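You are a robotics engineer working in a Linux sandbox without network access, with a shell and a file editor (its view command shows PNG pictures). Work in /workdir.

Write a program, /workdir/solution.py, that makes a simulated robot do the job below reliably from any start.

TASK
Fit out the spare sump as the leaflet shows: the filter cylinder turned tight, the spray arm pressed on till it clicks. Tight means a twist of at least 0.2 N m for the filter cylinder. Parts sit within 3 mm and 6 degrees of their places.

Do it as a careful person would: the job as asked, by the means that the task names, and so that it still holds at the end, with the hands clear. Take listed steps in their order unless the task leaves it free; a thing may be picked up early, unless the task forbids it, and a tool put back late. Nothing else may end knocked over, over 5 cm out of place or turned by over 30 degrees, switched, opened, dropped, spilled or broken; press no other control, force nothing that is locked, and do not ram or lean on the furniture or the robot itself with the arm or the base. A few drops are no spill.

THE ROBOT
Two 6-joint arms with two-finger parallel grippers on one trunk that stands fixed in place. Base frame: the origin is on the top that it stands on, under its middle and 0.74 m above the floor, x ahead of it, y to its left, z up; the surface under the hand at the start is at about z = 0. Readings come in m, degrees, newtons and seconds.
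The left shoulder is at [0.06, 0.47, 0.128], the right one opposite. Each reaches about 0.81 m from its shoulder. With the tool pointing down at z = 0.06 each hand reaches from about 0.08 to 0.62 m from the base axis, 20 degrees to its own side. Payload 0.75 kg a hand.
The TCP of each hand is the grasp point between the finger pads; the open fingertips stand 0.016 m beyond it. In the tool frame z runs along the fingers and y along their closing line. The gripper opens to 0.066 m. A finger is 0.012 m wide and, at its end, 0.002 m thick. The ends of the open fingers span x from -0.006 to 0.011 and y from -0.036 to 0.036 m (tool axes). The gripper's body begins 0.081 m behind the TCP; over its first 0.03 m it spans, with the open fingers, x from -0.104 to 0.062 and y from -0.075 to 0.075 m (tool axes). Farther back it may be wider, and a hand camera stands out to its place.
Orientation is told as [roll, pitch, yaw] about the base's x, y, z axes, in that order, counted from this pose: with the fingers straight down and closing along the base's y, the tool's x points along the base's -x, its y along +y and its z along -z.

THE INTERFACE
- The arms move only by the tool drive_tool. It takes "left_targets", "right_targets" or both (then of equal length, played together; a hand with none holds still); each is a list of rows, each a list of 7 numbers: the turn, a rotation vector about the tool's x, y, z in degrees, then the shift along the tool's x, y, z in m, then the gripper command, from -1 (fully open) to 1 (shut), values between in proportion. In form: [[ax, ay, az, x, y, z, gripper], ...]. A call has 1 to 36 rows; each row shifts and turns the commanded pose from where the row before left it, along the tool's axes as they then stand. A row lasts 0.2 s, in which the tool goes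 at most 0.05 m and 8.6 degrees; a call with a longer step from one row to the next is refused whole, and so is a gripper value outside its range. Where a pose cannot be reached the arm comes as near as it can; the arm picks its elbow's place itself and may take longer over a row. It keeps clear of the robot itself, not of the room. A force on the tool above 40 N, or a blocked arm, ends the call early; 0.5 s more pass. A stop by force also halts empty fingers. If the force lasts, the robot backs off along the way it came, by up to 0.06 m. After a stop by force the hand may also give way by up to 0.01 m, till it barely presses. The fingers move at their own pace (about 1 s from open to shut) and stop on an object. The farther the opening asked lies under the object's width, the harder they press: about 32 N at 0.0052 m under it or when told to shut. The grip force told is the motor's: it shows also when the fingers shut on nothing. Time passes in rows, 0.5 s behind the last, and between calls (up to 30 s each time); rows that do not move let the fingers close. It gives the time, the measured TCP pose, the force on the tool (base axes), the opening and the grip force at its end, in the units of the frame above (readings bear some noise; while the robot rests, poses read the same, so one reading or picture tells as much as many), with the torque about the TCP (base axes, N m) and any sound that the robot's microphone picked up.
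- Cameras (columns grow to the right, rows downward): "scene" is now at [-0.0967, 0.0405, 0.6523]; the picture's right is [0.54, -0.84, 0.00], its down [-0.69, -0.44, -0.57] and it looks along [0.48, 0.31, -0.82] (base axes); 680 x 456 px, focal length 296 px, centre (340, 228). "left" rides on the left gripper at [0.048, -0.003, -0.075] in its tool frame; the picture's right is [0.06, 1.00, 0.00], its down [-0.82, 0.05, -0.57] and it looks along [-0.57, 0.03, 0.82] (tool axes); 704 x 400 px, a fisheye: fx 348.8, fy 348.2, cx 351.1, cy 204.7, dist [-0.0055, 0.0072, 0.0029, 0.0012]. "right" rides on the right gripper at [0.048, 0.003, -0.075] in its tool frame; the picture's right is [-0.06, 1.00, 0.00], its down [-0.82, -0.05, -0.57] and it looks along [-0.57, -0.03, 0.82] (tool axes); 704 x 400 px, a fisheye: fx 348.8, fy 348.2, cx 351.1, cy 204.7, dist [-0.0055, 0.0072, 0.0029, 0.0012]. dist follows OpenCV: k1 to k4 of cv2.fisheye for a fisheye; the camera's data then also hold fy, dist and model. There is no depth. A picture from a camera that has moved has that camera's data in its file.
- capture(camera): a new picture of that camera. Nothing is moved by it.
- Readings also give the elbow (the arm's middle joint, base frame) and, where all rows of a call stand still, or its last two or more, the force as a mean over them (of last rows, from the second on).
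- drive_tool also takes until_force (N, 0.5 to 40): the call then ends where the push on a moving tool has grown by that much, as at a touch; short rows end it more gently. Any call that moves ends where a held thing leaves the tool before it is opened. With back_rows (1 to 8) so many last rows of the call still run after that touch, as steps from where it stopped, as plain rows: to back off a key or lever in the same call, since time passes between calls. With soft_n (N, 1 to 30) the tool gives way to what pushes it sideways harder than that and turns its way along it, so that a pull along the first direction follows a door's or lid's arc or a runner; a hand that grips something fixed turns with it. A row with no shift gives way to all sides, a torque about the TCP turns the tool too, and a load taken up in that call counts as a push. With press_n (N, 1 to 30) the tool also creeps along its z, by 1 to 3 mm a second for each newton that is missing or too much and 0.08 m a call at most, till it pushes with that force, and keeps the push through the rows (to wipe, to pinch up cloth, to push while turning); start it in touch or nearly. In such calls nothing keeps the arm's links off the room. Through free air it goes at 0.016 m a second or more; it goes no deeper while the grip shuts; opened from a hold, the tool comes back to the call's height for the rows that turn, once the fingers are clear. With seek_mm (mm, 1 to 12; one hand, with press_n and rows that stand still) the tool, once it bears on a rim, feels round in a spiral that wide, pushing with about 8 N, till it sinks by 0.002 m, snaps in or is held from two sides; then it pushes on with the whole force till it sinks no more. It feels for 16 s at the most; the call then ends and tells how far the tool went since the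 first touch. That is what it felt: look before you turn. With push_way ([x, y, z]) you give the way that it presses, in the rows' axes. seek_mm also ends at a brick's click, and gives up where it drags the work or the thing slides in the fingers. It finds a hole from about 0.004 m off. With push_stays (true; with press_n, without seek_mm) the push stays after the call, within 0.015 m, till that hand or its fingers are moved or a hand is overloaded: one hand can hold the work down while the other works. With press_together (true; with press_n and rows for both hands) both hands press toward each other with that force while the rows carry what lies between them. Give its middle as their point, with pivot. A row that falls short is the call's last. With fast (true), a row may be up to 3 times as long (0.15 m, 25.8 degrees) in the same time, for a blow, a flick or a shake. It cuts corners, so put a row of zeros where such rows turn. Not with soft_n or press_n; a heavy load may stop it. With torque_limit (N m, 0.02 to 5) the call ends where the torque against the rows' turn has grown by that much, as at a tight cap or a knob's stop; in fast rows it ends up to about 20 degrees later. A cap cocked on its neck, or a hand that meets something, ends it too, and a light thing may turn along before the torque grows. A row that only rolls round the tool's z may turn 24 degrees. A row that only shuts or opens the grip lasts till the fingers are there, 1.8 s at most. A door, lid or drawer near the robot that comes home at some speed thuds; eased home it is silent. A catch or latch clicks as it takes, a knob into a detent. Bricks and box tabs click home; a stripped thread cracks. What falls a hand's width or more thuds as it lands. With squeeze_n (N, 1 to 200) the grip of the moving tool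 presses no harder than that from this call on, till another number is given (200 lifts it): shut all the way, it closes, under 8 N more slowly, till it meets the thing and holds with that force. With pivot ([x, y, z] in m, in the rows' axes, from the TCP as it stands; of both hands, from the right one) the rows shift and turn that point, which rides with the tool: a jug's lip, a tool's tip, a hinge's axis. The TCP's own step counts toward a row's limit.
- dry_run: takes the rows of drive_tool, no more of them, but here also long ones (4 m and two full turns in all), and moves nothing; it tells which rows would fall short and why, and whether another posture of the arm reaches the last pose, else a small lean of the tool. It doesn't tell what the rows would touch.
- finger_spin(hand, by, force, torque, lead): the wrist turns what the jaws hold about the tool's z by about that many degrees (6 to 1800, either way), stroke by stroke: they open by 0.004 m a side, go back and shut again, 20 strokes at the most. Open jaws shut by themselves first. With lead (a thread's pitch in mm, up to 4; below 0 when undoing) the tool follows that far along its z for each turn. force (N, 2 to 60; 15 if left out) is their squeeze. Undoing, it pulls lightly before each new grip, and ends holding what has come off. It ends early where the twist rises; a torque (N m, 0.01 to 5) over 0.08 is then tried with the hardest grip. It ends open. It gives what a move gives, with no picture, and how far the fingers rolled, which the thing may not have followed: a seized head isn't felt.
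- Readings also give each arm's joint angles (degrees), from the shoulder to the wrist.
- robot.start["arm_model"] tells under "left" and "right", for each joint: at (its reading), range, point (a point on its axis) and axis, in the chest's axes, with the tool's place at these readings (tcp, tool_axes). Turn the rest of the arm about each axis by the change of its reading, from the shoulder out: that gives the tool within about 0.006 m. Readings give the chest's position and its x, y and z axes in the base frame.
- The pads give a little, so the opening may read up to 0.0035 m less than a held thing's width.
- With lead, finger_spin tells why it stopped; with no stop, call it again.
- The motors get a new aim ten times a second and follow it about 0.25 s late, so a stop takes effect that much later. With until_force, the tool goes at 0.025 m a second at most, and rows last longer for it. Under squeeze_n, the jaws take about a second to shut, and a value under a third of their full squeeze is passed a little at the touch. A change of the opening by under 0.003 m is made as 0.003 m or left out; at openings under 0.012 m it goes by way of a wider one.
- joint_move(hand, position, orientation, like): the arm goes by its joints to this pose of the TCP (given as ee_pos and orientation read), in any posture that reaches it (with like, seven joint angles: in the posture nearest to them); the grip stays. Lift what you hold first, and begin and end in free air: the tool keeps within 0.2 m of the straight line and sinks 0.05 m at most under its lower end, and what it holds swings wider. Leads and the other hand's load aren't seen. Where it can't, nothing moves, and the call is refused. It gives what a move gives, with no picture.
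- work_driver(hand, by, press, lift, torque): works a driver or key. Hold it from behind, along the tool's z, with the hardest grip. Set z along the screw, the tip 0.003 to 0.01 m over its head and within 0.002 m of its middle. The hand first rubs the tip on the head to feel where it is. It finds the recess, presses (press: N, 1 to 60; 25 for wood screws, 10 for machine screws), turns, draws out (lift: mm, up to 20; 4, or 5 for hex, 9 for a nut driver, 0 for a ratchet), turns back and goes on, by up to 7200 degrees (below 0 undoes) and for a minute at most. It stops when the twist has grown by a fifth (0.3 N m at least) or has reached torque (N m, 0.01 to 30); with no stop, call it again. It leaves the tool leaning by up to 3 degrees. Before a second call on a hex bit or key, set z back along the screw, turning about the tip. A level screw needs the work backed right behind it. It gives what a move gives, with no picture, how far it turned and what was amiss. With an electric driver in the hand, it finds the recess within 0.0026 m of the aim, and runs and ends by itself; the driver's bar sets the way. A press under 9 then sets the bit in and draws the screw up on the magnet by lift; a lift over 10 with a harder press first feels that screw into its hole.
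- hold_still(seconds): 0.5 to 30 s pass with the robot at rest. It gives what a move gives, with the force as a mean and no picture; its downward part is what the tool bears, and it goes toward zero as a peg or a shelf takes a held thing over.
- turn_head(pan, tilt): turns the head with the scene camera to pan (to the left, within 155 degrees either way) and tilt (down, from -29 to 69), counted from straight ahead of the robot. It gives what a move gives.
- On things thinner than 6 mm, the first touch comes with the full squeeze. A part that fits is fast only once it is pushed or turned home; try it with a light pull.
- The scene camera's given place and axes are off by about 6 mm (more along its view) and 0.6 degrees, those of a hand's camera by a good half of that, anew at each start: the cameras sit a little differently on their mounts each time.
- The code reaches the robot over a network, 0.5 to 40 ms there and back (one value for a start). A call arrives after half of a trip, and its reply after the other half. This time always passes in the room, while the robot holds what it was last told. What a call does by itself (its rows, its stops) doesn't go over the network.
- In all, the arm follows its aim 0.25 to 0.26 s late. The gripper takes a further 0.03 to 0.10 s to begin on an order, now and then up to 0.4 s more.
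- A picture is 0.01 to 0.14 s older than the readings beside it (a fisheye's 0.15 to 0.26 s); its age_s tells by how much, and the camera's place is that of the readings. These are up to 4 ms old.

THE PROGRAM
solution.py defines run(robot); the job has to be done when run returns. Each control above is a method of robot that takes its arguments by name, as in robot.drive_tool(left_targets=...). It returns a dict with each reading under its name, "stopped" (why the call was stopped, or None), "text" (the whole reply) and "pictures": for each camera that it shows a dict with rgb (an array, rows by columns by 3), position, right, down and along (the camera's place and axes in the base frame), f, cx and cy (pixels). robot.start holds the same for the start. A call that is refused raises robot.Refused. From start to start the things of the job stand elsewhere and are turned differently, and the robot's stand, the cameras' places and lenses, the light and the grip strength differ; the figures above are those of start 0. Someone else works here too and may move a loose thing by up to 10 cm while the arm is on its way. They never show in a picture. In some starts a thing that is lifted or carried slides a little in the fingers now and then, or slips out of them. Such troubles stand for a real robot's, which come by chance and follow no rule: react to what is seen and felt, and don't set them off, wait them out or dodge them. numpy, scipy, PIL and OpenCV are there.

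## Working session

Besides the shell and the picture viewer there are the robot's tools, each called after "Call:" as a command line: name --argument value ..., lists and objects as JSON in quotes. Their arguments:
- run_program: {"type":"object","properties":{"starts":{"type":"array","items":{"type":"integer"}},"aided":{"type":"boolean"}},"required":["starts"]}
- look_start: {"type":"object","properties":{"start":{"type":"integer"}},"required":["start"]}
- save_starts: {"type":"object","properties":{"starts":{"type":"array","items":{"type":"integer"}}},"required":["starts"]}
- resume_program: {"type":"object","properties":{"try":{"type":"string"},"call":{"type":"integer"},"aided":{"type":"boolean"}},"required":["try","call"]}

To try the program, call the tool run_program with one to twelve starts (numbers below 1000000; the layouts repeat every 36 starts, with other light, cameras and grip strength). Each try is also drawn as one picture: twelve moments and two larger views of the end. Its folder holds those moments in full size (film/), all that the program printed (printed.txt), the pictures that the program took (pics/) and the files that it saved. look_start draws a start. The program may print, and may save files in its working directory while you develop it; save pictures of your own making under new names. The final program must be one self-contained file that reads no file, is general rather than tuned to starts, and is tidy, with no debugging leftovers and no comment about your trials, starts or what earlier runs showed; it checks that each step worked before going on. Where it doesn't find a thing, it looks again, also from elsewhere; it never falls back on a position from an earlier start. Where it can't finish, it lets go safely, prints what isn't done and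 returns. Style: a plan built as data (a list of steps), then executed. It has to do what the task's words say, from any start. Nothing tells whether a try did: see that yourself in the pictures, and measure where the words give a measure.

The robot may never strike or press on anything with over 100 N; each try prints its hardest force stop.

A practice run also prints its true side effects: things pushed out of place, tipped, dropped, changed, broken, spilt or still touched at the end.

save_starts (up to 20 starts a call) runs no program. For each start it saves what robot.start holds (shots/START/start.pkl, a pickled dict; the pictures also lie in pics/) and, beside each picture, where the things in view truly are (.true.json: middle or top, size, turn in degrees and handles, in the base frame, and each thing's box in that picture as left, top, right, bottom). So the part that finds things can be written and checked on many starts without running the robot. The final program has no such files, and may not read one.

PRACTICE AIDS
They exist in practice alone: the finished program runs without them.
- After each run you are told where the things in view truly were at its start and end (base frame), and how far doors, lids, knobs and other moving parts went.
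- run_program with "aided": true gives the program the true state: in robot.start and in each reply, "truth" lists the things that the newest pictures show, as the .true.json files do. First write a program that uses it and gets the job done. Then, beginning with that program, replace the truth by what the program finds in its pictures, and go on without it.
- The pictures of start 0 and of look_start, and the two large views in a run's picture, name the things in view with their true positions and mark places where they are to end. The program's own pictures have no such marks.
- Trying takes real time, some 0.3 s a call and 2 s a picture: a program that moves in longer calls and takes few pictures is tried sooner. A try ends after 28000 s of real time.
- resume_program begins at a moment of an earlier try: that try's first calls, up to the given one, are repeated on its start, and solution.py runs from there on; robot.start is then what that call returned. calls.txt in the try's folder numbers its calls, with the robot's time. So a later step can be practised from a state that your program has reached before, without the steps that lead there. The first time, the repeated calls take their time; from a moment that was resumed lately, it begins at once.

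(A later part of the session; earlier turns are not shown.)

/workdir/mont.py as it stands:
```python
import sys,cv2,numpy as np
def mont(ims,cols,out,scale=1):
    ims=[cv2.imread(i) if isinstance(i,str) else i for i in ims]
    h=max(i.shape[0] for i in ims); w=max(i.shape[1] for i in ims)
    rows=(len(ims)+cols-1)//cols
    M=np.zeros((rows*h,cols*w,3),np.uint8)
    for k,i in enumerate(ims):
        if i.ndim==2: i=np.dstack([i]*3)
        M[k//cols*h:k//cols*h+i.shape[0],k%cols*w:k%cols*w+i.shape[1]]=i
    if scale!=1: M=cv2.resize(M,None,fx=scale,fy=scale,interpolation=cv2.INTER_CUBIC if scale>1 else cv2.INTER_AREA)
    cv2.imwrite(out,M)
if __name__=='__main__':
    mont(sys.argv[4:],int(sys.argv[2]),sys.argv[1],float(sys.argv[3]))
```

View /workdir/v/a.png

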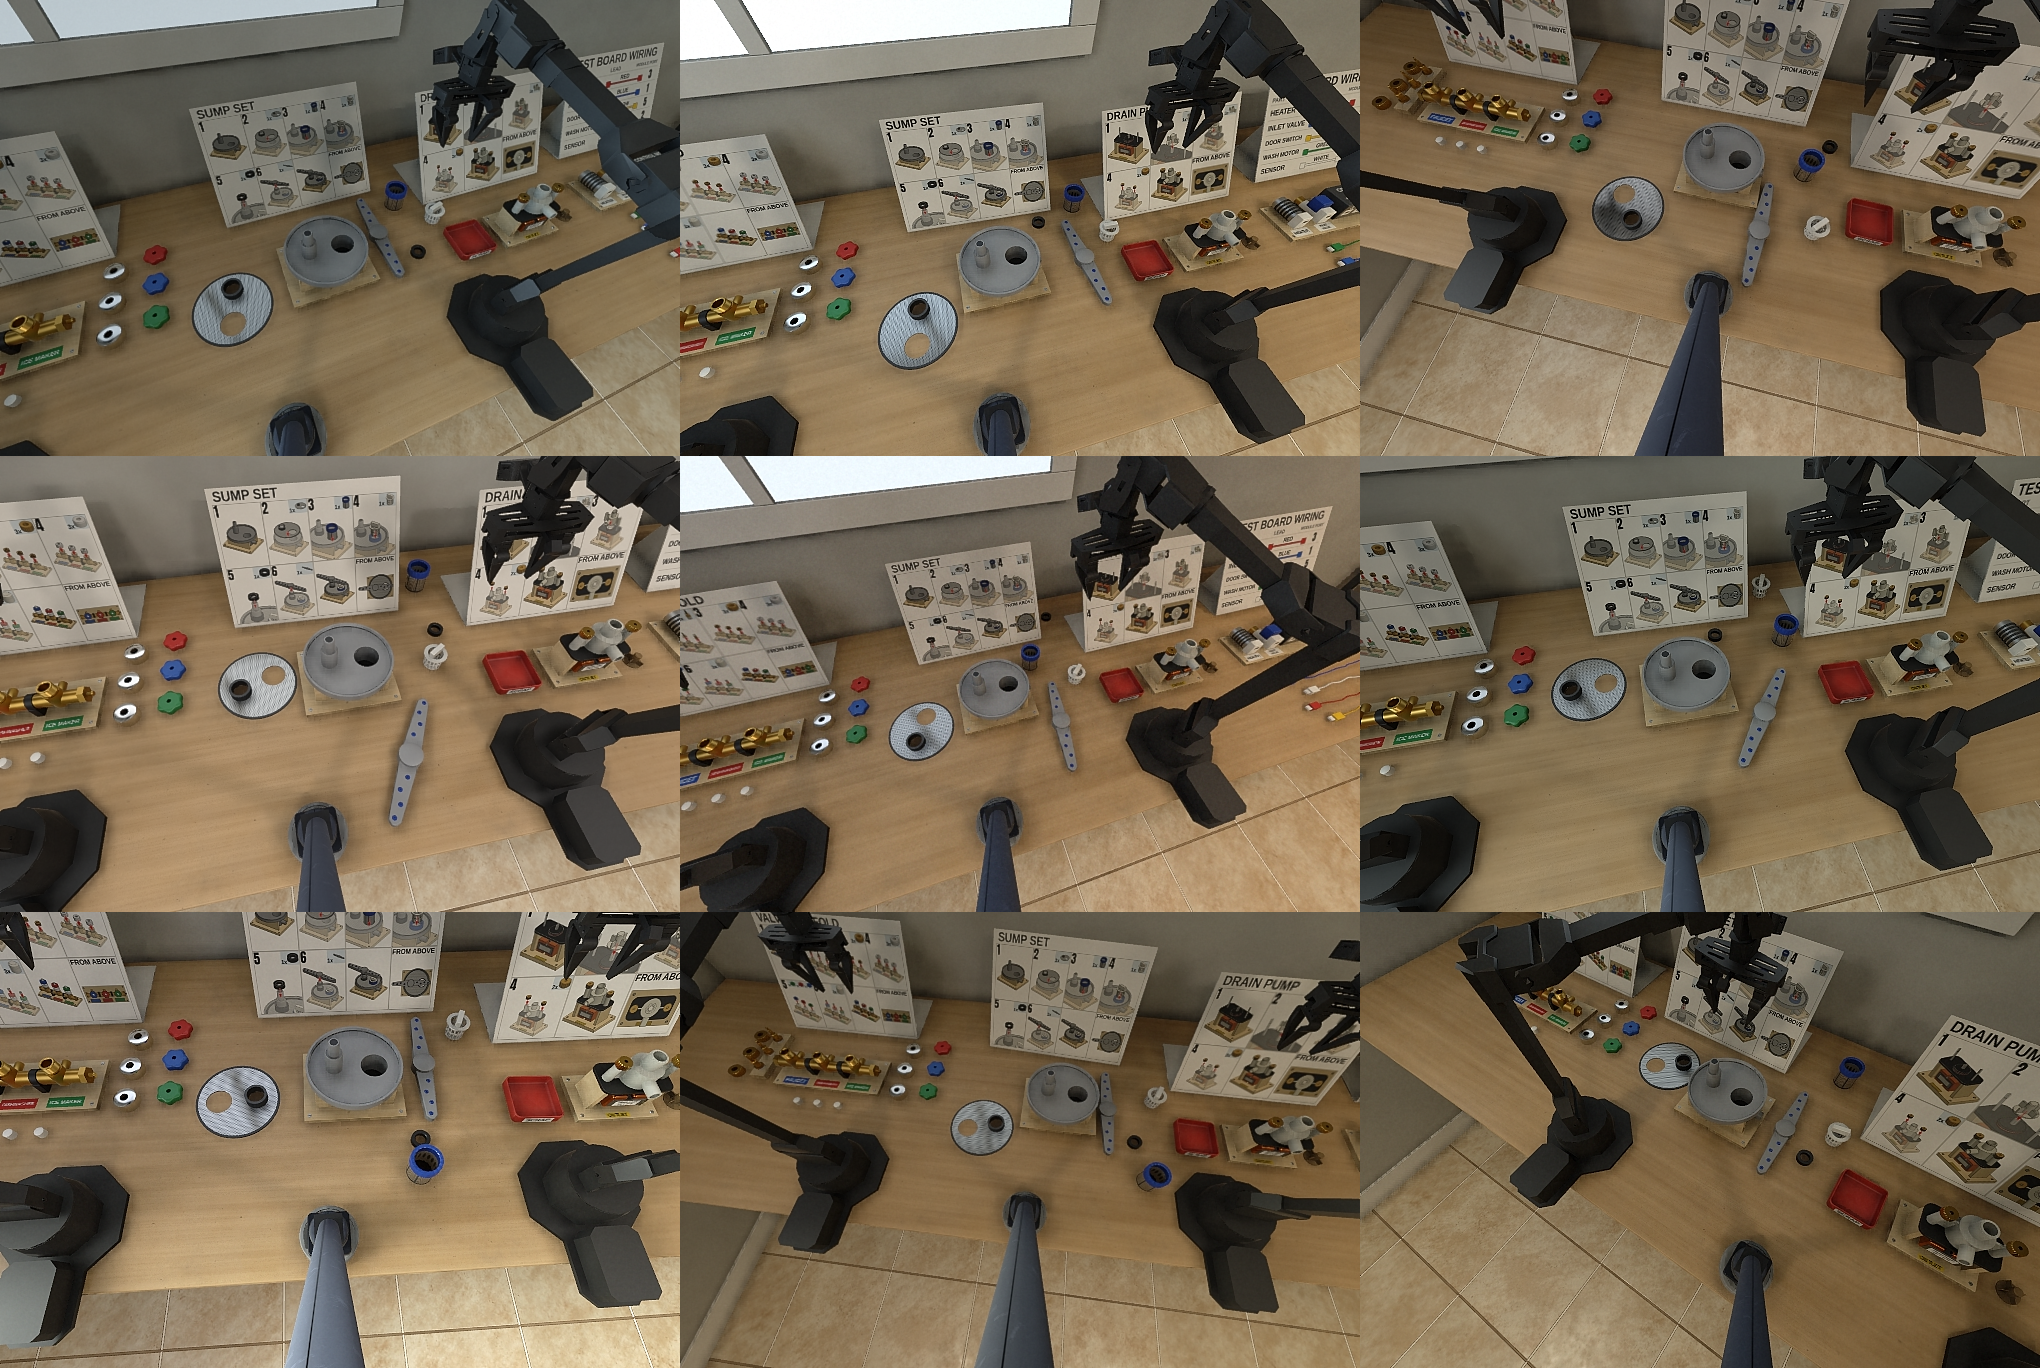

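View /workdir/v/b.png

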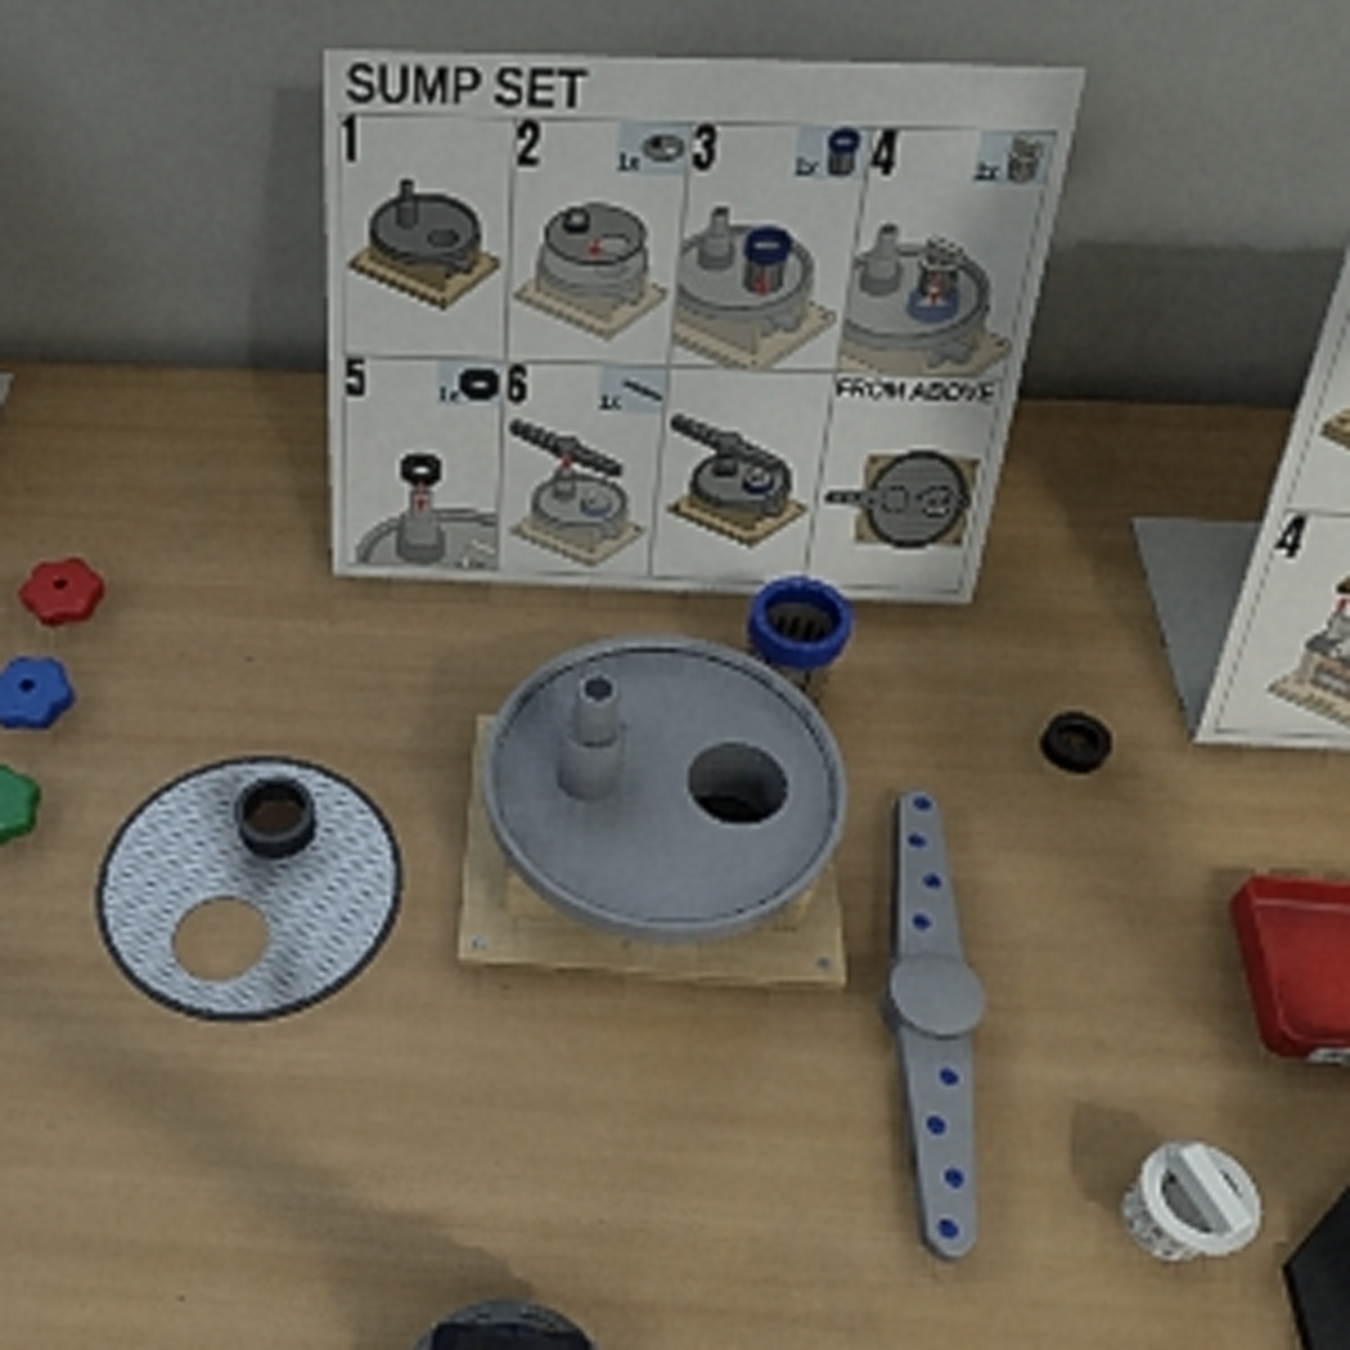

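```bash
cd /workdir; cat > lib0.py <<'E'
import numpy as np, pickle, json
from scipy.spatial.transform import Rotation as Rot
R0=np.diag([-1.,1,-1])
def rpy2R(o): return Rot.from_euler('xyz',o,degrees=True).as_matrix()@R0
def R2rpy(R): return Rot.from_matrix(R@R0).as_euler('xyz',degrees=True)
def pose(r,h): return np.array(r[h+'_ee_pos'],float),rpy2R(r[h+'_orientation'])
def rows_between(p0,Ra,p1,Rb,g,step=0.04,ang=7):
    rv=Rot.from_matrix(Ra.T@Rb).as_rotvec()
    n=int(max(1,np.ceil(np.linalg.norm(p1-p0)/step),np.ceil(np.degrees(np.linalg.norm(rv))/ang)))
    rows=[];R=Ra
    for i in range(n):
        rows.append([*np.degrees(rv/n),*(R.T@((p1-p0)/n)),g])
        R=R@Rot.from_rotvec(rv/n).as_matrix()
    return [[float(x) for x in r] for r in rows]
E
cat lib0.py > solution.py; cat >> solution.py <<'E'
def run(robot):
    r=robot.start
    print(r.get('truth'))
    h='right'
    def show(r,tag): print(tag,r['t'],r[h+'_ee_pos'],r[h+'_orientation'],r[h+'_ft_force'],r[h+'_torque'],r[h+'_joint angles'],r['stopped'],list(r['pictures']))
    p,R=pose(r,h)
    tgt=np.array([0.30,-0.1,0.25])
    rows=rows_between(p,R,tgt,rpy2R([0,0,0]),-1)
    d=robot.dry_run(right_targets=rows); print(d)
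    r=robot.drive_tool(right_targets=rows); show(r,'mv'); print(r['text']); print(r.keys())
    for i in range(3):
        r=robot.drive_tool(right_targets=[[0,0,0,0,0,0,-1]]); show(r,'zero')
    for i in range(6):
        r=robot.drive_tool(right_targets=[[0,0,0,0,0,0.002,-1]]); show(r,'dz2')
    for i in range(6):
        r=robot.drive_tool(right_targets=[[0,0,0,0,0,-0.002,-1]]); show(r,'dz-2')
    for i in range(6):
        r=robot.drive_tool(right_targets=[[0,0,0,0,0.002,0,-1]]); show(r,'dy2')
    for i in range(6):
        r=robot.drive_tool(right_targets=[[0,0,0,0,-0.002,0,-1]]); show(r,'dy-2')
    r=robot.capture(camera='right'); print(r['text']); print(r.keys())
    r=robot.turn_head(pan=-7,tilt=45); print(r['text']); print(r.keys(),list(r['pictures']))
    r=robot.hold_still(seconds=0.5)
    for tp,o in [([0.33,-0.07,0.2],[0,0,0]),([0.40,-0.07,0.22],[0,-35,0]),([0.46,-0.0,0.22],[0,-35,0]),([0.46,-0.15,0.22],[0,-35,0]),([0.35,-0.07,0.2],[0,30,0]),([0.30,-0.2,0.2],[0,0,0]),([0.22,-0.214,0.08],[0,0,0]),([0.15,-0.1,0.15],[0,0,0]),([0.22,-0.1,0.08],[0,-45,0])]:
        p,R=pose(r,h)
        r=robot.drive_tool(right_targets=rows_between(p,R,np.array(tp),rpy2R(o),-1)); show(r,str(tp)+str(o))
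        robot.capture(camera='right')
E
```

```text
(no output)
```

Call:
run_program --starts '[1]' --aided true

```text
start 1: the program ran to its end; ended at 39 s after 50 calls; force stops 0; side effects: none; picture: runs/004_start1/film.png
truly, at the start (base frame, m): flat filter screen middle [0.282, 0.163, 0.011], turned 165.0 degrees; bearing ring middle [0.41, -0.323, 0.006], turned 38.0 degrees; strainer basket middle [0.122, -0.317, 0.028], turned 25.0 degrees; short spray arm middle [0.228, -0.214, 0.013], turned -3.0 degrees; filter cylinder middle [0.448, -0.149, 0.034], turned -44.0 degrees; thumb nut middle [0.26, -0.551, 0.124], turned -90.0 degrees; pump housing middle [0.246, -0.605, 0.111], turned -90.0 degrees; chrome cover middle [0.305, 0.407, 0.011], turned 90.0 degrees; thumb nut middle [0.26, -0.659, 0.124], turned -90.0 degrees; chrome cover middle [0.385, 0.41, 0.011], turned 90.0 degrees; scrap tray middle [0.26, -0.437, 0.013], turned -92.0 degrees; stem cap middle [0.24, 0.565, 0.008], turned 90.0 degrees; green handwheel middle [0.32, 0.322, 0.008], turned -56.0 degrees; chrome cover middle [0.465, 0.407, 0.011], turned 90.0 degrees; blue handwheel middle [0.406, 0.322, 0.008], turned -90.0 degrees; leaflet middle [0.514, -0.605, 0.133], turned -90.0 degrees
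truly, at the end (base frame, m): flat filter screen middle [0.282, 0.163, 0.011], turned 165.0 degrees; bearing ring middle [0.41, -0.323, 0.006], turned 38.0 degrees; strainer basket middle [0.122, -0.317, 0.028], turned 25.0 degrees; short spray arm middle [0.228, -0.214, 0.013], turned -3.0 degrees; filter cylinder middle [0.448, -0.149, 0.034], turned -44.0 degrees; chrome cover middle [0.305, 0.407, 0.011], turned 90.0 degrees; chrome cover middle [0.385, 0.41, 0.011], turned 90.0 degrees; stem cap middle [0.24, 0.565, 0.008], turned 90.0 degrees; scrap tray middle [0.26, -0.437, 0.013], turned -92.0 degrees; green handwheel middle [0.32, 0.322, 0.008], turned -56.0 degrees; chrome cover middle [0.465, 0.407, 0.011], turned 90.0 degrees; blue handwheel middle [0.406, 0.322, 0.008], turned -90.0 degrees; red handwheel middle [0.492, 0.322, 0.008], turned -73.0 degrees; leaflet middle [0.619, -0.065, 0.133], turned -90.0 degrees; leaflet middle [0.619, 0.625, 0.133], turned -90.0 degrees
 -1.1, -0.2]
left_torque: [0.0, 0.01, -0.02]
left_finger_gap: 0.0659
left_grip_force: 0.0
left_joint angles: [0.2, -19.1, 0.0, 91.1, -0.1, 108.9, 0.3]
left_elbow: [0.018, 0.4699, 0.4309]
right_ee_pos: [0.3012, -0.0969, 0.2411]
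right_orientation: [-1.4, 0.2, 0.0]
right_ft_force: [1.4, 3.2, 0.4]
right_torque: [0.05, 0.0, -0.03]
right_finger_gap: 0.0659
right_grip_force: 0.0
right_joint angles: [57.4, 18.7, 0.0, 62.2, -0.5, 100.4, 57.2]
right_elbow: [0.1419, -0.3419, 0.3929]
chest position: [0.0001, -0.0001, 0.128]
chest axes: [[1.0, 0.0, 0.0], [0.0, 1.0, 0.0], [0.0, 0.0, 1.0]]
head pan, tilt: [-6.9, 44.9]
dict_keys(['stopped', 'text', 't', 'left_ee_pos', 'left_orientation', 'left_ft_force', 'left_torque', 'left_finger_gap', 'left_grip_force', 'left_joint angles', 'left_elbow', 'right_ee_pos', 'right_orientation', 'right_ft_force', 'right_torque', 'right_finger_gap', 'right_grip_force', 'right_joint angles', 'right_elbow', 'chest position', 'chest axes', 'head pan, tilt', 'truth', 'pictures']) []
[0.33, -0.07, 0.2][0, 0, 0] 25.6 [0.327, -0.0746, 0.2064] [0.3, -0.3, 0.0] [-4.2, -4.4, -3.0] [-0.07, 0.0, -0.04] [56.0, 24.2, 0.0, 60.3, 0.0, 95.2, 55.9] None []
[0.4, -0.07, 0.22][0, -35, 0] 27.1 [0.4053, -0.0676, 0.2121] [-0.8, -34.2, 0.3] [3.6, 5.5, 0.9] [-0.05, 0.01, 0.0] [60.0, 21.9, 0.0, 69.5, -31.0, 73.1, 65.0] None []
[0.46, -0.0, 0.22][0, -35, 0] 28.7 [0.4551, 0.0021, 0.2328] [1.6, -36.1, -0.6] [-2.4, -3.3, 0.2] [0.05, -0.05, -0.05] [59.3, 51.1, 0.0, 14.4, -29.7, 92.6, 52.1] None []
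[0.46, -0.15, 0.22][0, -35, 0] 30.3 [0.4636, -0.1482, 0.2112] [-0.8, -34.2, -0.1] [3.8, 3.6, 1.5] [-0.02, 0.02, -0.07] [48.1, 15.5, 0.0, 79.3, -28.3, 64.5, 56.1] None []
[0.35, -0.07, 0.2][0, 30, 0] 32.8 [0.3541, -0.0791, 0.2099] [0.9, 24.2, 1.3] [-0.2, -0.2, 0.2] [0.04, -0.02, 0.01] [46.0, 47.0, 0.0, 22.9, 21.5, 125.3, 55.0] None []
[0.3, -0.2, 0.2][0, 0, 0] 34.3 [0.3022, -0.2016, 0.195] [-0.6, 1.4, -0.4] [2.9, 1.4, 0.4] [0.01, 0.04, 0.07] [47.6, 1.6, 0.0, 94.4, 0.7, 85.4, 47.8] None []
[0.22, -0.214, 0.08][0, 0, 0] 35.7 [0.2218, -0.2136, 0.0813] [0.0, -0.6, -0.2] [2.1, 2.5, -0.1] [-0.05, 0.03, 0.03] [58.1, -3.2, 0.0, 123.2, -0.6, 59.7, 58.6] None []
[0.15, -0.1, 0.15][0, 0, 0] 37.1 [0.1492, -0.1048, 0.1486] [0.0, -0.7, 0.4] [-0.1, -3.8, -0.4] [0.0, -0.03, 0.08] [76.7, 4.8, 0.0, 99.4, -0.7, 75.7, 76.3] None []
[0.22, -0.1, 0.08][0, -45, 0] 39.1 [0.2142, -0.0928, 0.0876] [1.3, -44.4, -0.6] [-3.6, -1.5, 5.4] [0.15, 0.07, 0.22] [87.8, 14.0, 0.0, 111.5, -51.4, 63.3, 115.8] None []
```

```bash
cd /workdir; ls runs/004_start1 runs/004_start1/pics | head -60; grep -E "^(mv|zero|dz|dy|\{)" runs/004_start1/printed.txt | cut -c1-400; head -5 runs/004_start1/calls.txt | cut -c1-300; python3 mont.py v/a.png 3 1 runs/004_start1/pics/*right.png
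```

```text
runs/004_start1:
calls.txt
film
film.png
pics
printed.txt
solution.py

runs/004_start1/pics:
000_left.json
000_left.png
000_right.json
000_right.png
000_scene.json
000_scene.png
034_right.json
034_right.png
038_right.json
038_right.png
041_right.json
041_right.png
043_right.json
043_right.png
045_right.json
045_right.png
048_right.json
048_right.png
050_right.json
050_right.png
052_right.json
052_right.png
054_right.json
054_right.png
057_right.json
057_right.png
{'stopped': None, 'text': 'every row is in reach', 'every row is in reach': '', 'truth': [{'name': 'flat filter screen', 'centre': [0.282, 0.163, 0.011], 'size': [0.176, 0.176, 0.021], 'yaw': 165.0, 'tilt': 0, 'foot_top_z': [0.0, 0.021]}, {'name': 'bearing ring', 'centre': [0.41, -0.323, 0.006], 'size': [0.038, 0.038, 0.012], 'yaw': 38.0, 'tilt': 0, 'foot_top_z': [0.0, 0.012]}, {'name': 'strainer 
mv 2.4 [0.3, -0.1028, 0.247] [-0.8, 0.2, 0.3] [-2.3, -4.6, -2.2] [0.0, -0.02, 0.03] [56.9, 17.2, 0.0, 63.3, -0.2, 100.3, 56.6] None []
zero 3.1 [0.3005, -0.102, 0.247] [-0.8, 0.2, 0.2] [-3.2, -4.2, -3.8] [0.05, 0.0, 0.05] [56.9, 17.4, 0.0, 63.0, -0.2, 100.4, 56.6] None []
zero 3.9 [0.3005, -0.102, 0.247] [-0.8, 0.2, 0.2] [-2.1, -4.3, -3.4] [0.09, -0.03, 0.09] [56.9, 17.4, 0.0, 63.0, -0.2, 100.4, 56.6] None []
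zero 4.6 [0.3005, -0.1019, 0.2471] [-0.7, 0.2, 0.2] [-2.8, -4.8, -1.6] [0.03, -0.01, 0.05] [56.9, 17.4, 0.0, 63.0, -0.2, 100.4, 56.6] None []
dz2 5.3 [0.3011, -0.1012, 0.2472] [-0.5, 0.0, 0.2] [-0.2, -0.6, 0.4] [-0.02, 0.04, 0.09] [56.9, 17.4, 0.0, 63.0, -0.2, 100.1, 56.6] None []
dz2 6.1 [0.3017, -0.1004, 0.2463] [-0.3, -0.1, 0.2] [0.2, 0.2, 1.0] [-0.03, 0.04, 0.07] [56.9, 17.4, 0.0, 63.1, -0.2, 99.7, 56.6] None []
dz2 6.8 [0.3017, -0.1002, 0.2439] [-0.4, -0.1, 0.2] [0.9, 1.3, 2.1] [-0.03, 0.06, 0.04] [57.0, 17.4, 0.0, 63.5, -0.2, 99.4, 56.6] None []
dz2 7.6 [0.3018, -0.1001, 0.2409] [-0.5, 0.0, 0.2] [0.8, 1.9, 1.1] [0.01, 0.04, 0.03] [57.0, 17.4, 0.0, 64.2, -0.2, 98.9, 56.6] None []
dz2 8.3 [0.3018, -0.0998, 0.2386] [-0.5, 0.0, 0.2] [0.9, 1.2, 2.4] [-0.04, 0.03, 0.05] [57.0, 17.4, 0.0, 64.6, -0.2, 98.4, 56.7] None []
dz2 9.1 [0.3017, -0.0999, 0.2366] [-0.5, 0.0, 0.2] [1.4, 2.1, 2.7] [0.0, 0.07, 0.05] [57.0, 17.4, 0.0, 65.0, -0.2, 98.1, 56.7] None []
dz-2 9.8 [0.3016, -0.1, 0.2365] [-0.6, 0.0, 0.2] [0.6, 0.1, 0.5] [0.03, 0.01, 0.03] [57.0, 17.4, 0.0, 65.0, -0.2, 98.1, 56.7] None []
dz-2 10.5 [0.3009, -0.101, 0.2367] [-0.9, 0.3, 0.2] [-1.6, -3.6, -1.7] [0.05, -0.02, 0.05] [57.0, 17.4, 0.0, 64.9, -0.2, 98.6, 56.7] None []
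dz-2 11.3 [0.3008, -0.1014, 0.2389] [-1.0, 0.3, 0.2] [-1.7, -4.3, -2.9] [0.05, 0.02, 0.03] [57.0, 17.4, 0.0, 64.5, -0.2, 99.1, 56.7] None []
dz-2 12.0 [0.3008, -0.1016, 0.2414] [-0.9, 0.3, 0.2] [-3.5, -4.0, -3.0] [0.05, -0.03, 0.03] [57.0, 17.4, 0.0, 64.0, -0.2, 99.5, 56.7] None []
dz-2 12.8 [0.301, -0.1011, 0.2443] [-0.8, 0.2, 0.2] [-2.7, -5.7, -2.8] [0.05, -0.04, 0.06] [57.0, 17.5, 0.0, 63.3, -0.2, 100.0, 56.7] None []
dz-2 13.5 [0.3008, -0.1014, 0.2463] [-0.8, 0.2, 0.2] [-2.9, -4.8, -2.4] [0.02, 0.0, 0.04] [57.0, 17.5, 0.0, 62.9, -0.2, 100.4, 56.7] None []
dy2 14.2 [0.3017, -0.1001, 0.2467] [-0.8, 0.2, 0.2] [-2.3, -5.7, -2.4] [0.06, -0.04, 0.1] [57.0, 17.9, 0.0, 62.3, -0.2, 100.6, 56.7] None []
dy2 15.0 [0.3025, -0.0987, 0.2469] [-0.8, 0.2, 0.1] [-3.2, -5.4, -3.1] [0.05, 0.0, 0.07] [57.0, 18.3, 0.0, 61.6, -0.3, 100.8, 56.8] None []
dy2 15.7 [0.3025, -0.0974, 0.2467] [-0.8, 0.0, 0.1] [-3.1, -4.9, -2.9] [0.05, -0.02, 0.07] [57.1, 18.5, 0.0, 61.4, -0.4, 100.8, 56.9] None []
dy2 16.4 [0.3021, -0.0952, 0.2464] [-0.9, 0.1, 0.1] [-2.1, -4.6, -2.6] [0.01, 0.01, 0.06] [57.3, 18.9, 0.0, 60.8, -0.4, 101.1, 57.1] None []
dy2 17.2 [0.3026, -0.0929, 0.2472] [-0.8, 0.0, 0.1] [-2.5, -4.4, -1.2] [-0.01, 0.04, 0.09] [57.4, 19.4, 0.0, 59.9, -0.4, 101.4, 57.2] None []
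dy2 17.9 [0.3023, -0.0908, 0.2468] [-0.8, 0.0, 0.1] [-2.2, -5.2, -3.2] [0.07, -0.01, 0.04] [57.6, 19.8, 0.0, 59.4, -0.4, 101.5, 57.4] None []
dy-2 18.7 [0.3023, -0.0907, 0.2468] [-0.7, 0.0, 0.1] [0.5, 0.5, 0.5] [0.0, 0.07, 0.02] [57.6, 19.8, 0.0, 59.4, -0.4, 101.5, 57.4] None []
dy-2 19.4 [0.3023, -0.0909, 0.2455] [-0.8, 0.0, 0.1] [2.7, 3.7, 1.8] [-0.03, 0.09, 0.02] [57.6, 19.8, 0.0, 59.6, -0.4, 101.3, 57.4] None []
dy-2 20.1 [0.3018, -0.0917, 0.2433] [-1.1, 0.2, 0.1] [3.3, 4.6, 2.1] [-0.08, 0.04, -0.03] [57.6, 19.8, 0.0, 60.1, -0.4, 101.2, 57.4] None []
dy-2 20.9 [0.3011, -0.0927, 0.2414] [-1.3, 0.3, 0.1] [3.1, 5.8, 2.2] [-0.03, 0.07, -0.06] [57.6, 19.5, 0.0, 60.8, -0.4, 101.0, 57.4] None []
dy-2 21.6 [0.3004, -0.0944, 0.2413] [-1.3, 0.3, 0.1] [3.1, 5.0, 2.5] [-0.05, 0.02, -0.08] [57.6, 19.1, 0.0, 61.4, -0.4, 100.7, 57.4] None []
dy-2 22.4 [0.3009, -0.0954, 0.2405] [-1.3, 0.3, 0.1] [3.0, 6.4, 2.4] [-0.03, 0.02, -0.02] [57.4, 18.9, 0.0, 62.0, -0.4, 100.4, 57.3] None []
1 0.1 s dry_run
2 2.4 s drive_tool
3 3.1 s drive_tool
4 3.9 s drive_tool
5 4.6 s drive_tool
```

View /workdir/v/a.png

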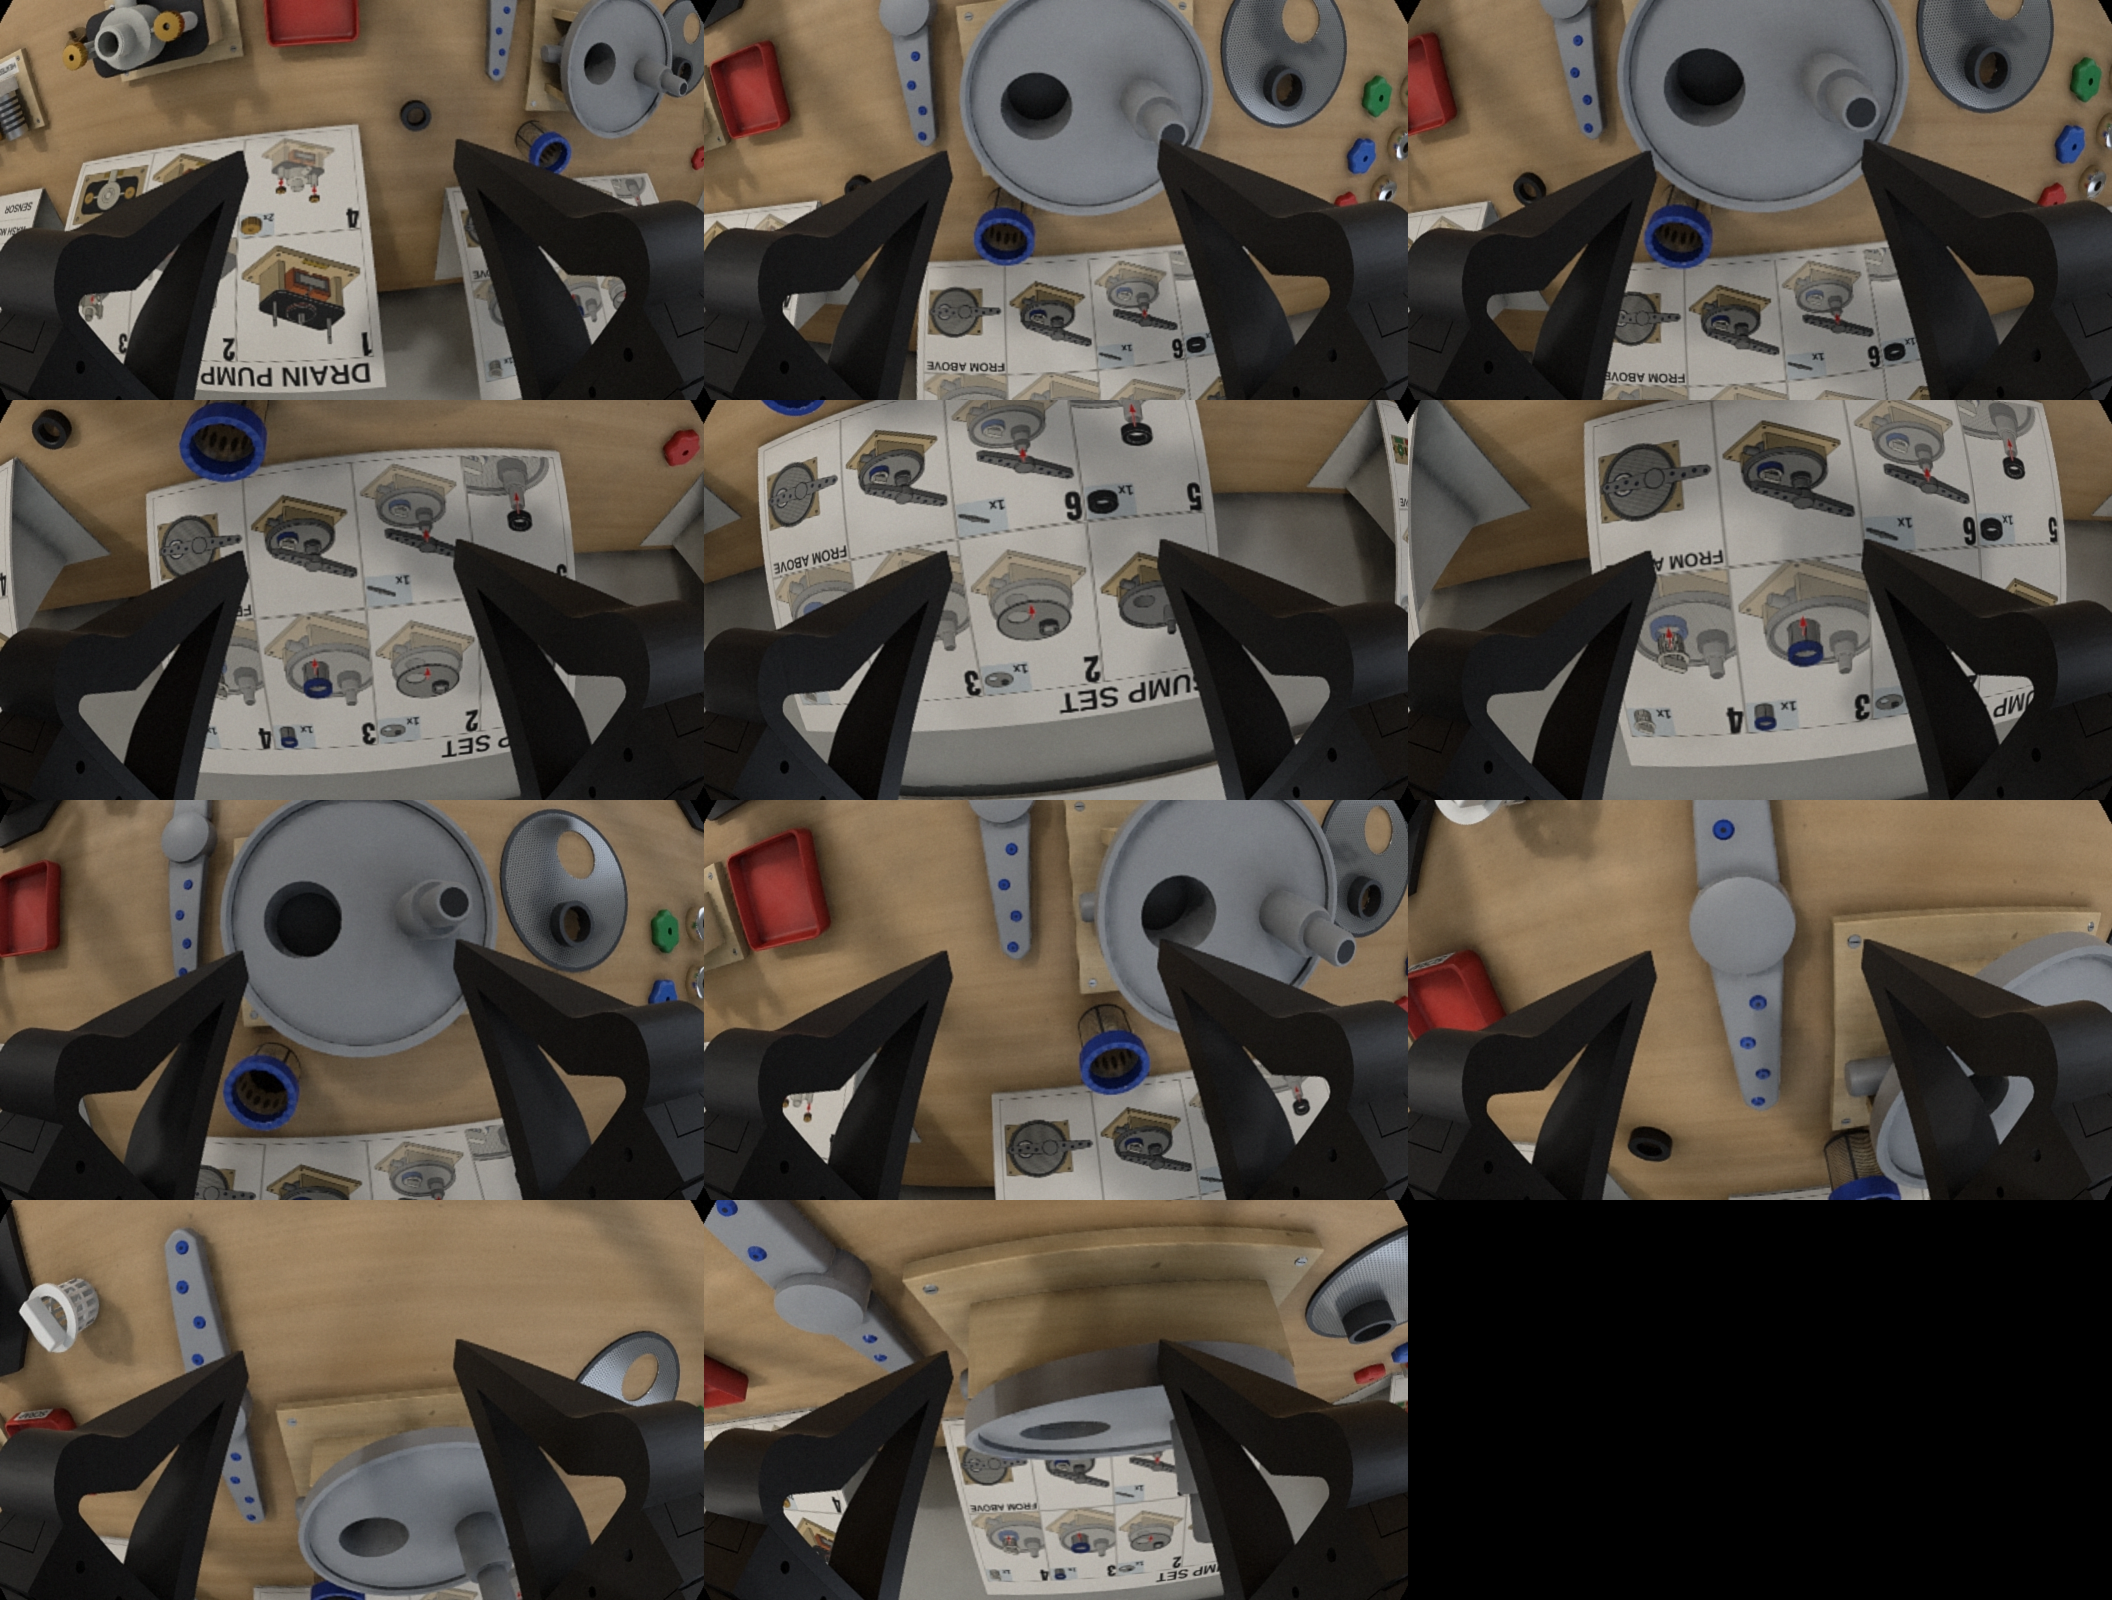

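```bash
cd /workdir; python3 -c "
import cv2,numpy as np
from mont import mont
a=cv2.imread('runs/004_start1/pics/041_right.png')[::-1,::-1]
b=cv2.imread('runs/004_start1/pics/045_right.png')[::-1,::-1]
c=cv2.imread('runs/004_start1/pics/043_right.png')[::-1,::-1]
mont([a[30:360,110:580],b[30:400,100:560]],2,'v/a.png',2.1)"
```

```text
(no output)
```

View /workdir/v/a.png

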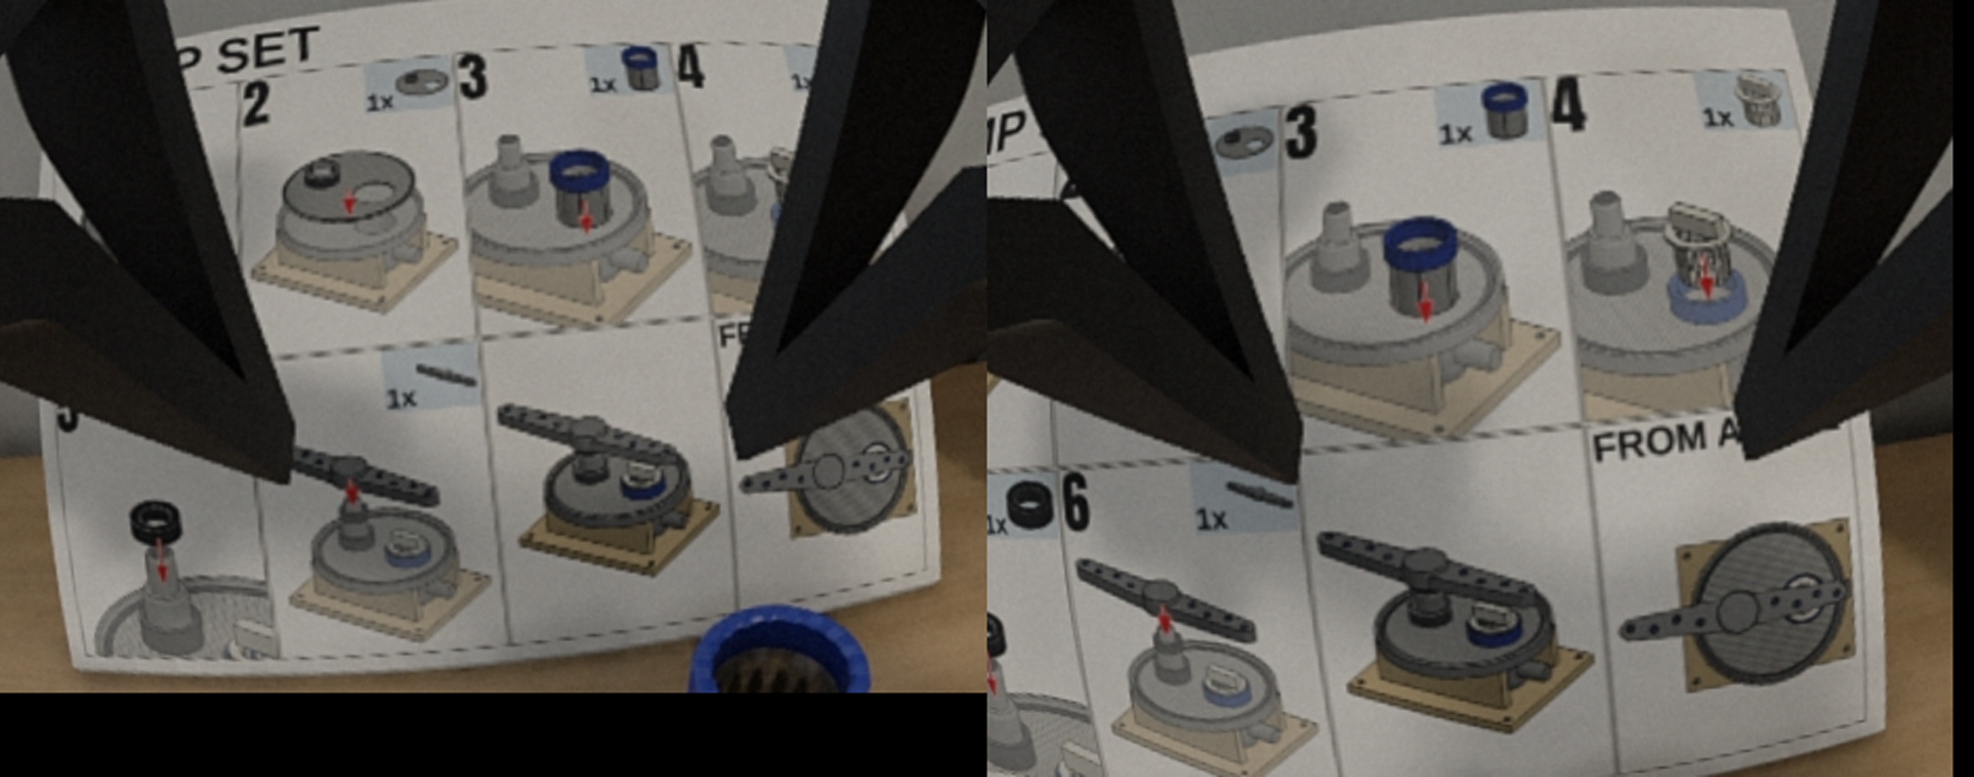

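```bash
cd /workdir; cat >> lib0.py <<'E'
LOG=[]
class Arm:
    def __init__(s,robot,h):
        s.robot=robot;s.h=h;s.r=robot.start;s.p,s.R=pose(s.r,h);s.g=-1
    def drive(s,rows,**k):
        for i in range(0,len(rows),36):
            s.r=s.robot.drive_tool(**{s.h+'_targets':rows[i:i+36]},**k)
        return s.r
    def go(s,p,o=None,g=None,**k):
        p=np.array(p,float); R=s.R if o is None else (rpy2R(o) if np.ndim(o)==1 else o)
        if g is not None: s.g=g
        kk={a:k.pop(a) for a in ('step','ang') if a in k}
        s.drive(rows_between(s.p,s.R,p,R,s.g,**kk),**k); s.p,s.R=p,R
        return s.r
    def show(s,tag=''):
        r=s.r;h=s.h
        print(tag,'t',r['t'],'cmd',s.p.round(4),R2rpy(s.R).round(1),'at',r[h+'_ee_pos'],r[h+'_orientation'],'F',r[h+'_ft_force'],r[h+'_torque'],'gap',r[h+'_finger_gap'],r[h+'_grip_force'],r['stopped'])
    def snap(s,tag='',cam=None):
        cam=cam or s.h
        r=s.robot.capture(camera=cam)
        LOG.append(dict(tag=tag,cam=cam,pic=r['pictures'][cam],r={k:v for k,v in r.items() if k!='pictures'},last={k:v for k,v in s.r.items() if k!='pictures'},cmd=(s.p,s.R)))
        return r
def dump(): pickle.dump(LOG,open('log.pkl','wb'))
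E
cat lib0.py > solution.py; cat >> solution.py <<'E'
def run(robot):
    A=Arm(robot,'right'); B=Arm(robot,'left')
    for pan,tilt in [(-7,58),(-25,58),(15,58),(-7,68),(-7,45)]:
        robot.turn_head(pan=pan,tilt=tilt); A.snap('scene','scene')
    def v(A,tag,p,o):
        A.go(p,o); A.show(tag); A.snap(tag)
    A.go([0.33,-0.1,0.24],[0,0,0])
    v(A,'sump',[0.32,-0.07,0.2],[0,0,0])
    v(A,'sump',[0.33,-0.10,0.14],[0,0,0])
    v(A,'sump',[0.33,-0.10,0.2],[0,0,-40])
    v(A,'sump',[0.33,-0.10,0.2],[0,0,40])
    v(A,'sump',[0.35,-0.10,0.2],[0,0,90])
    v(A,'sump',[0.35,-0.10,0.16],[25,0,90])
    v(A,'sump',[0.35,-0.14,0.14],[50,0,90])
    v(A,'sump',[0.35,-0.2,0.08],[50,0,90])
    v(A,'cyl',[0.41,-0.21,0.08],[30,0,60])
    v(A,'cyl',[0.42,-0.19,0.11],[0,0,50])
    v(A,'cyl',[0.44,-0.15,0.14],[0,0,50])
    A.go([0.40,-0.3,0.14],[0,0,0])
    v(A,'ring',[0.40,-0.323,0.05],[0,0,0])
    v(A,'ring',[0.38,-0.323,0.03],[0,-30,0])
    A.go([0.3,-0.3,0.14],[0,0,0])
    v(A,'arm',[0.22,-0.214,0.10],[0,0,0])
    v(A,'arm',[0.228,-0.214,0.06],[0,0,90])
    v(A,'arm',[0.228,-0.25,0.04],[30,0,90])
    A.go([0.2,-0.25,0.14],[0,0,0])
    v(A,'bas',[0.122,-0.317,0.10],[0,0,0])
    v(A,'bas',[0.122,-0.29,0.09],[0,0,-80])
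    v(A,'bas',[0.122,-0.27,0.07],[-15,0,-80])
    A.go([0.25,-0.35,0.25],[0,0,0])
    B.go([0.28,0.2,0.2],[0,0,0])
    v(B,'scr',[0.27,0.16,0.14],[0,0,0])
    v(B,'scr',[0.31,0.16,0.06],[0,0,0])
    v(B,'scr',[0.28,0.16,0.05],[0,-30,0])
    v(B,'scr',[0.32,0.19,0.05],[-30,0,-90])
    B.go([0.32,0.15,0.2],[0,0,-60])
    v(B,'sump',[0.34,0.03,0.2],[-10,0,-70])
    v(B,'sump',[0.35,0.05,0.14],[-50,0,-90])
    v(B,'sump',[0.35,0.02,0.19],[-15,0,-90])
    dump()
E
```

```text
(no output)
```

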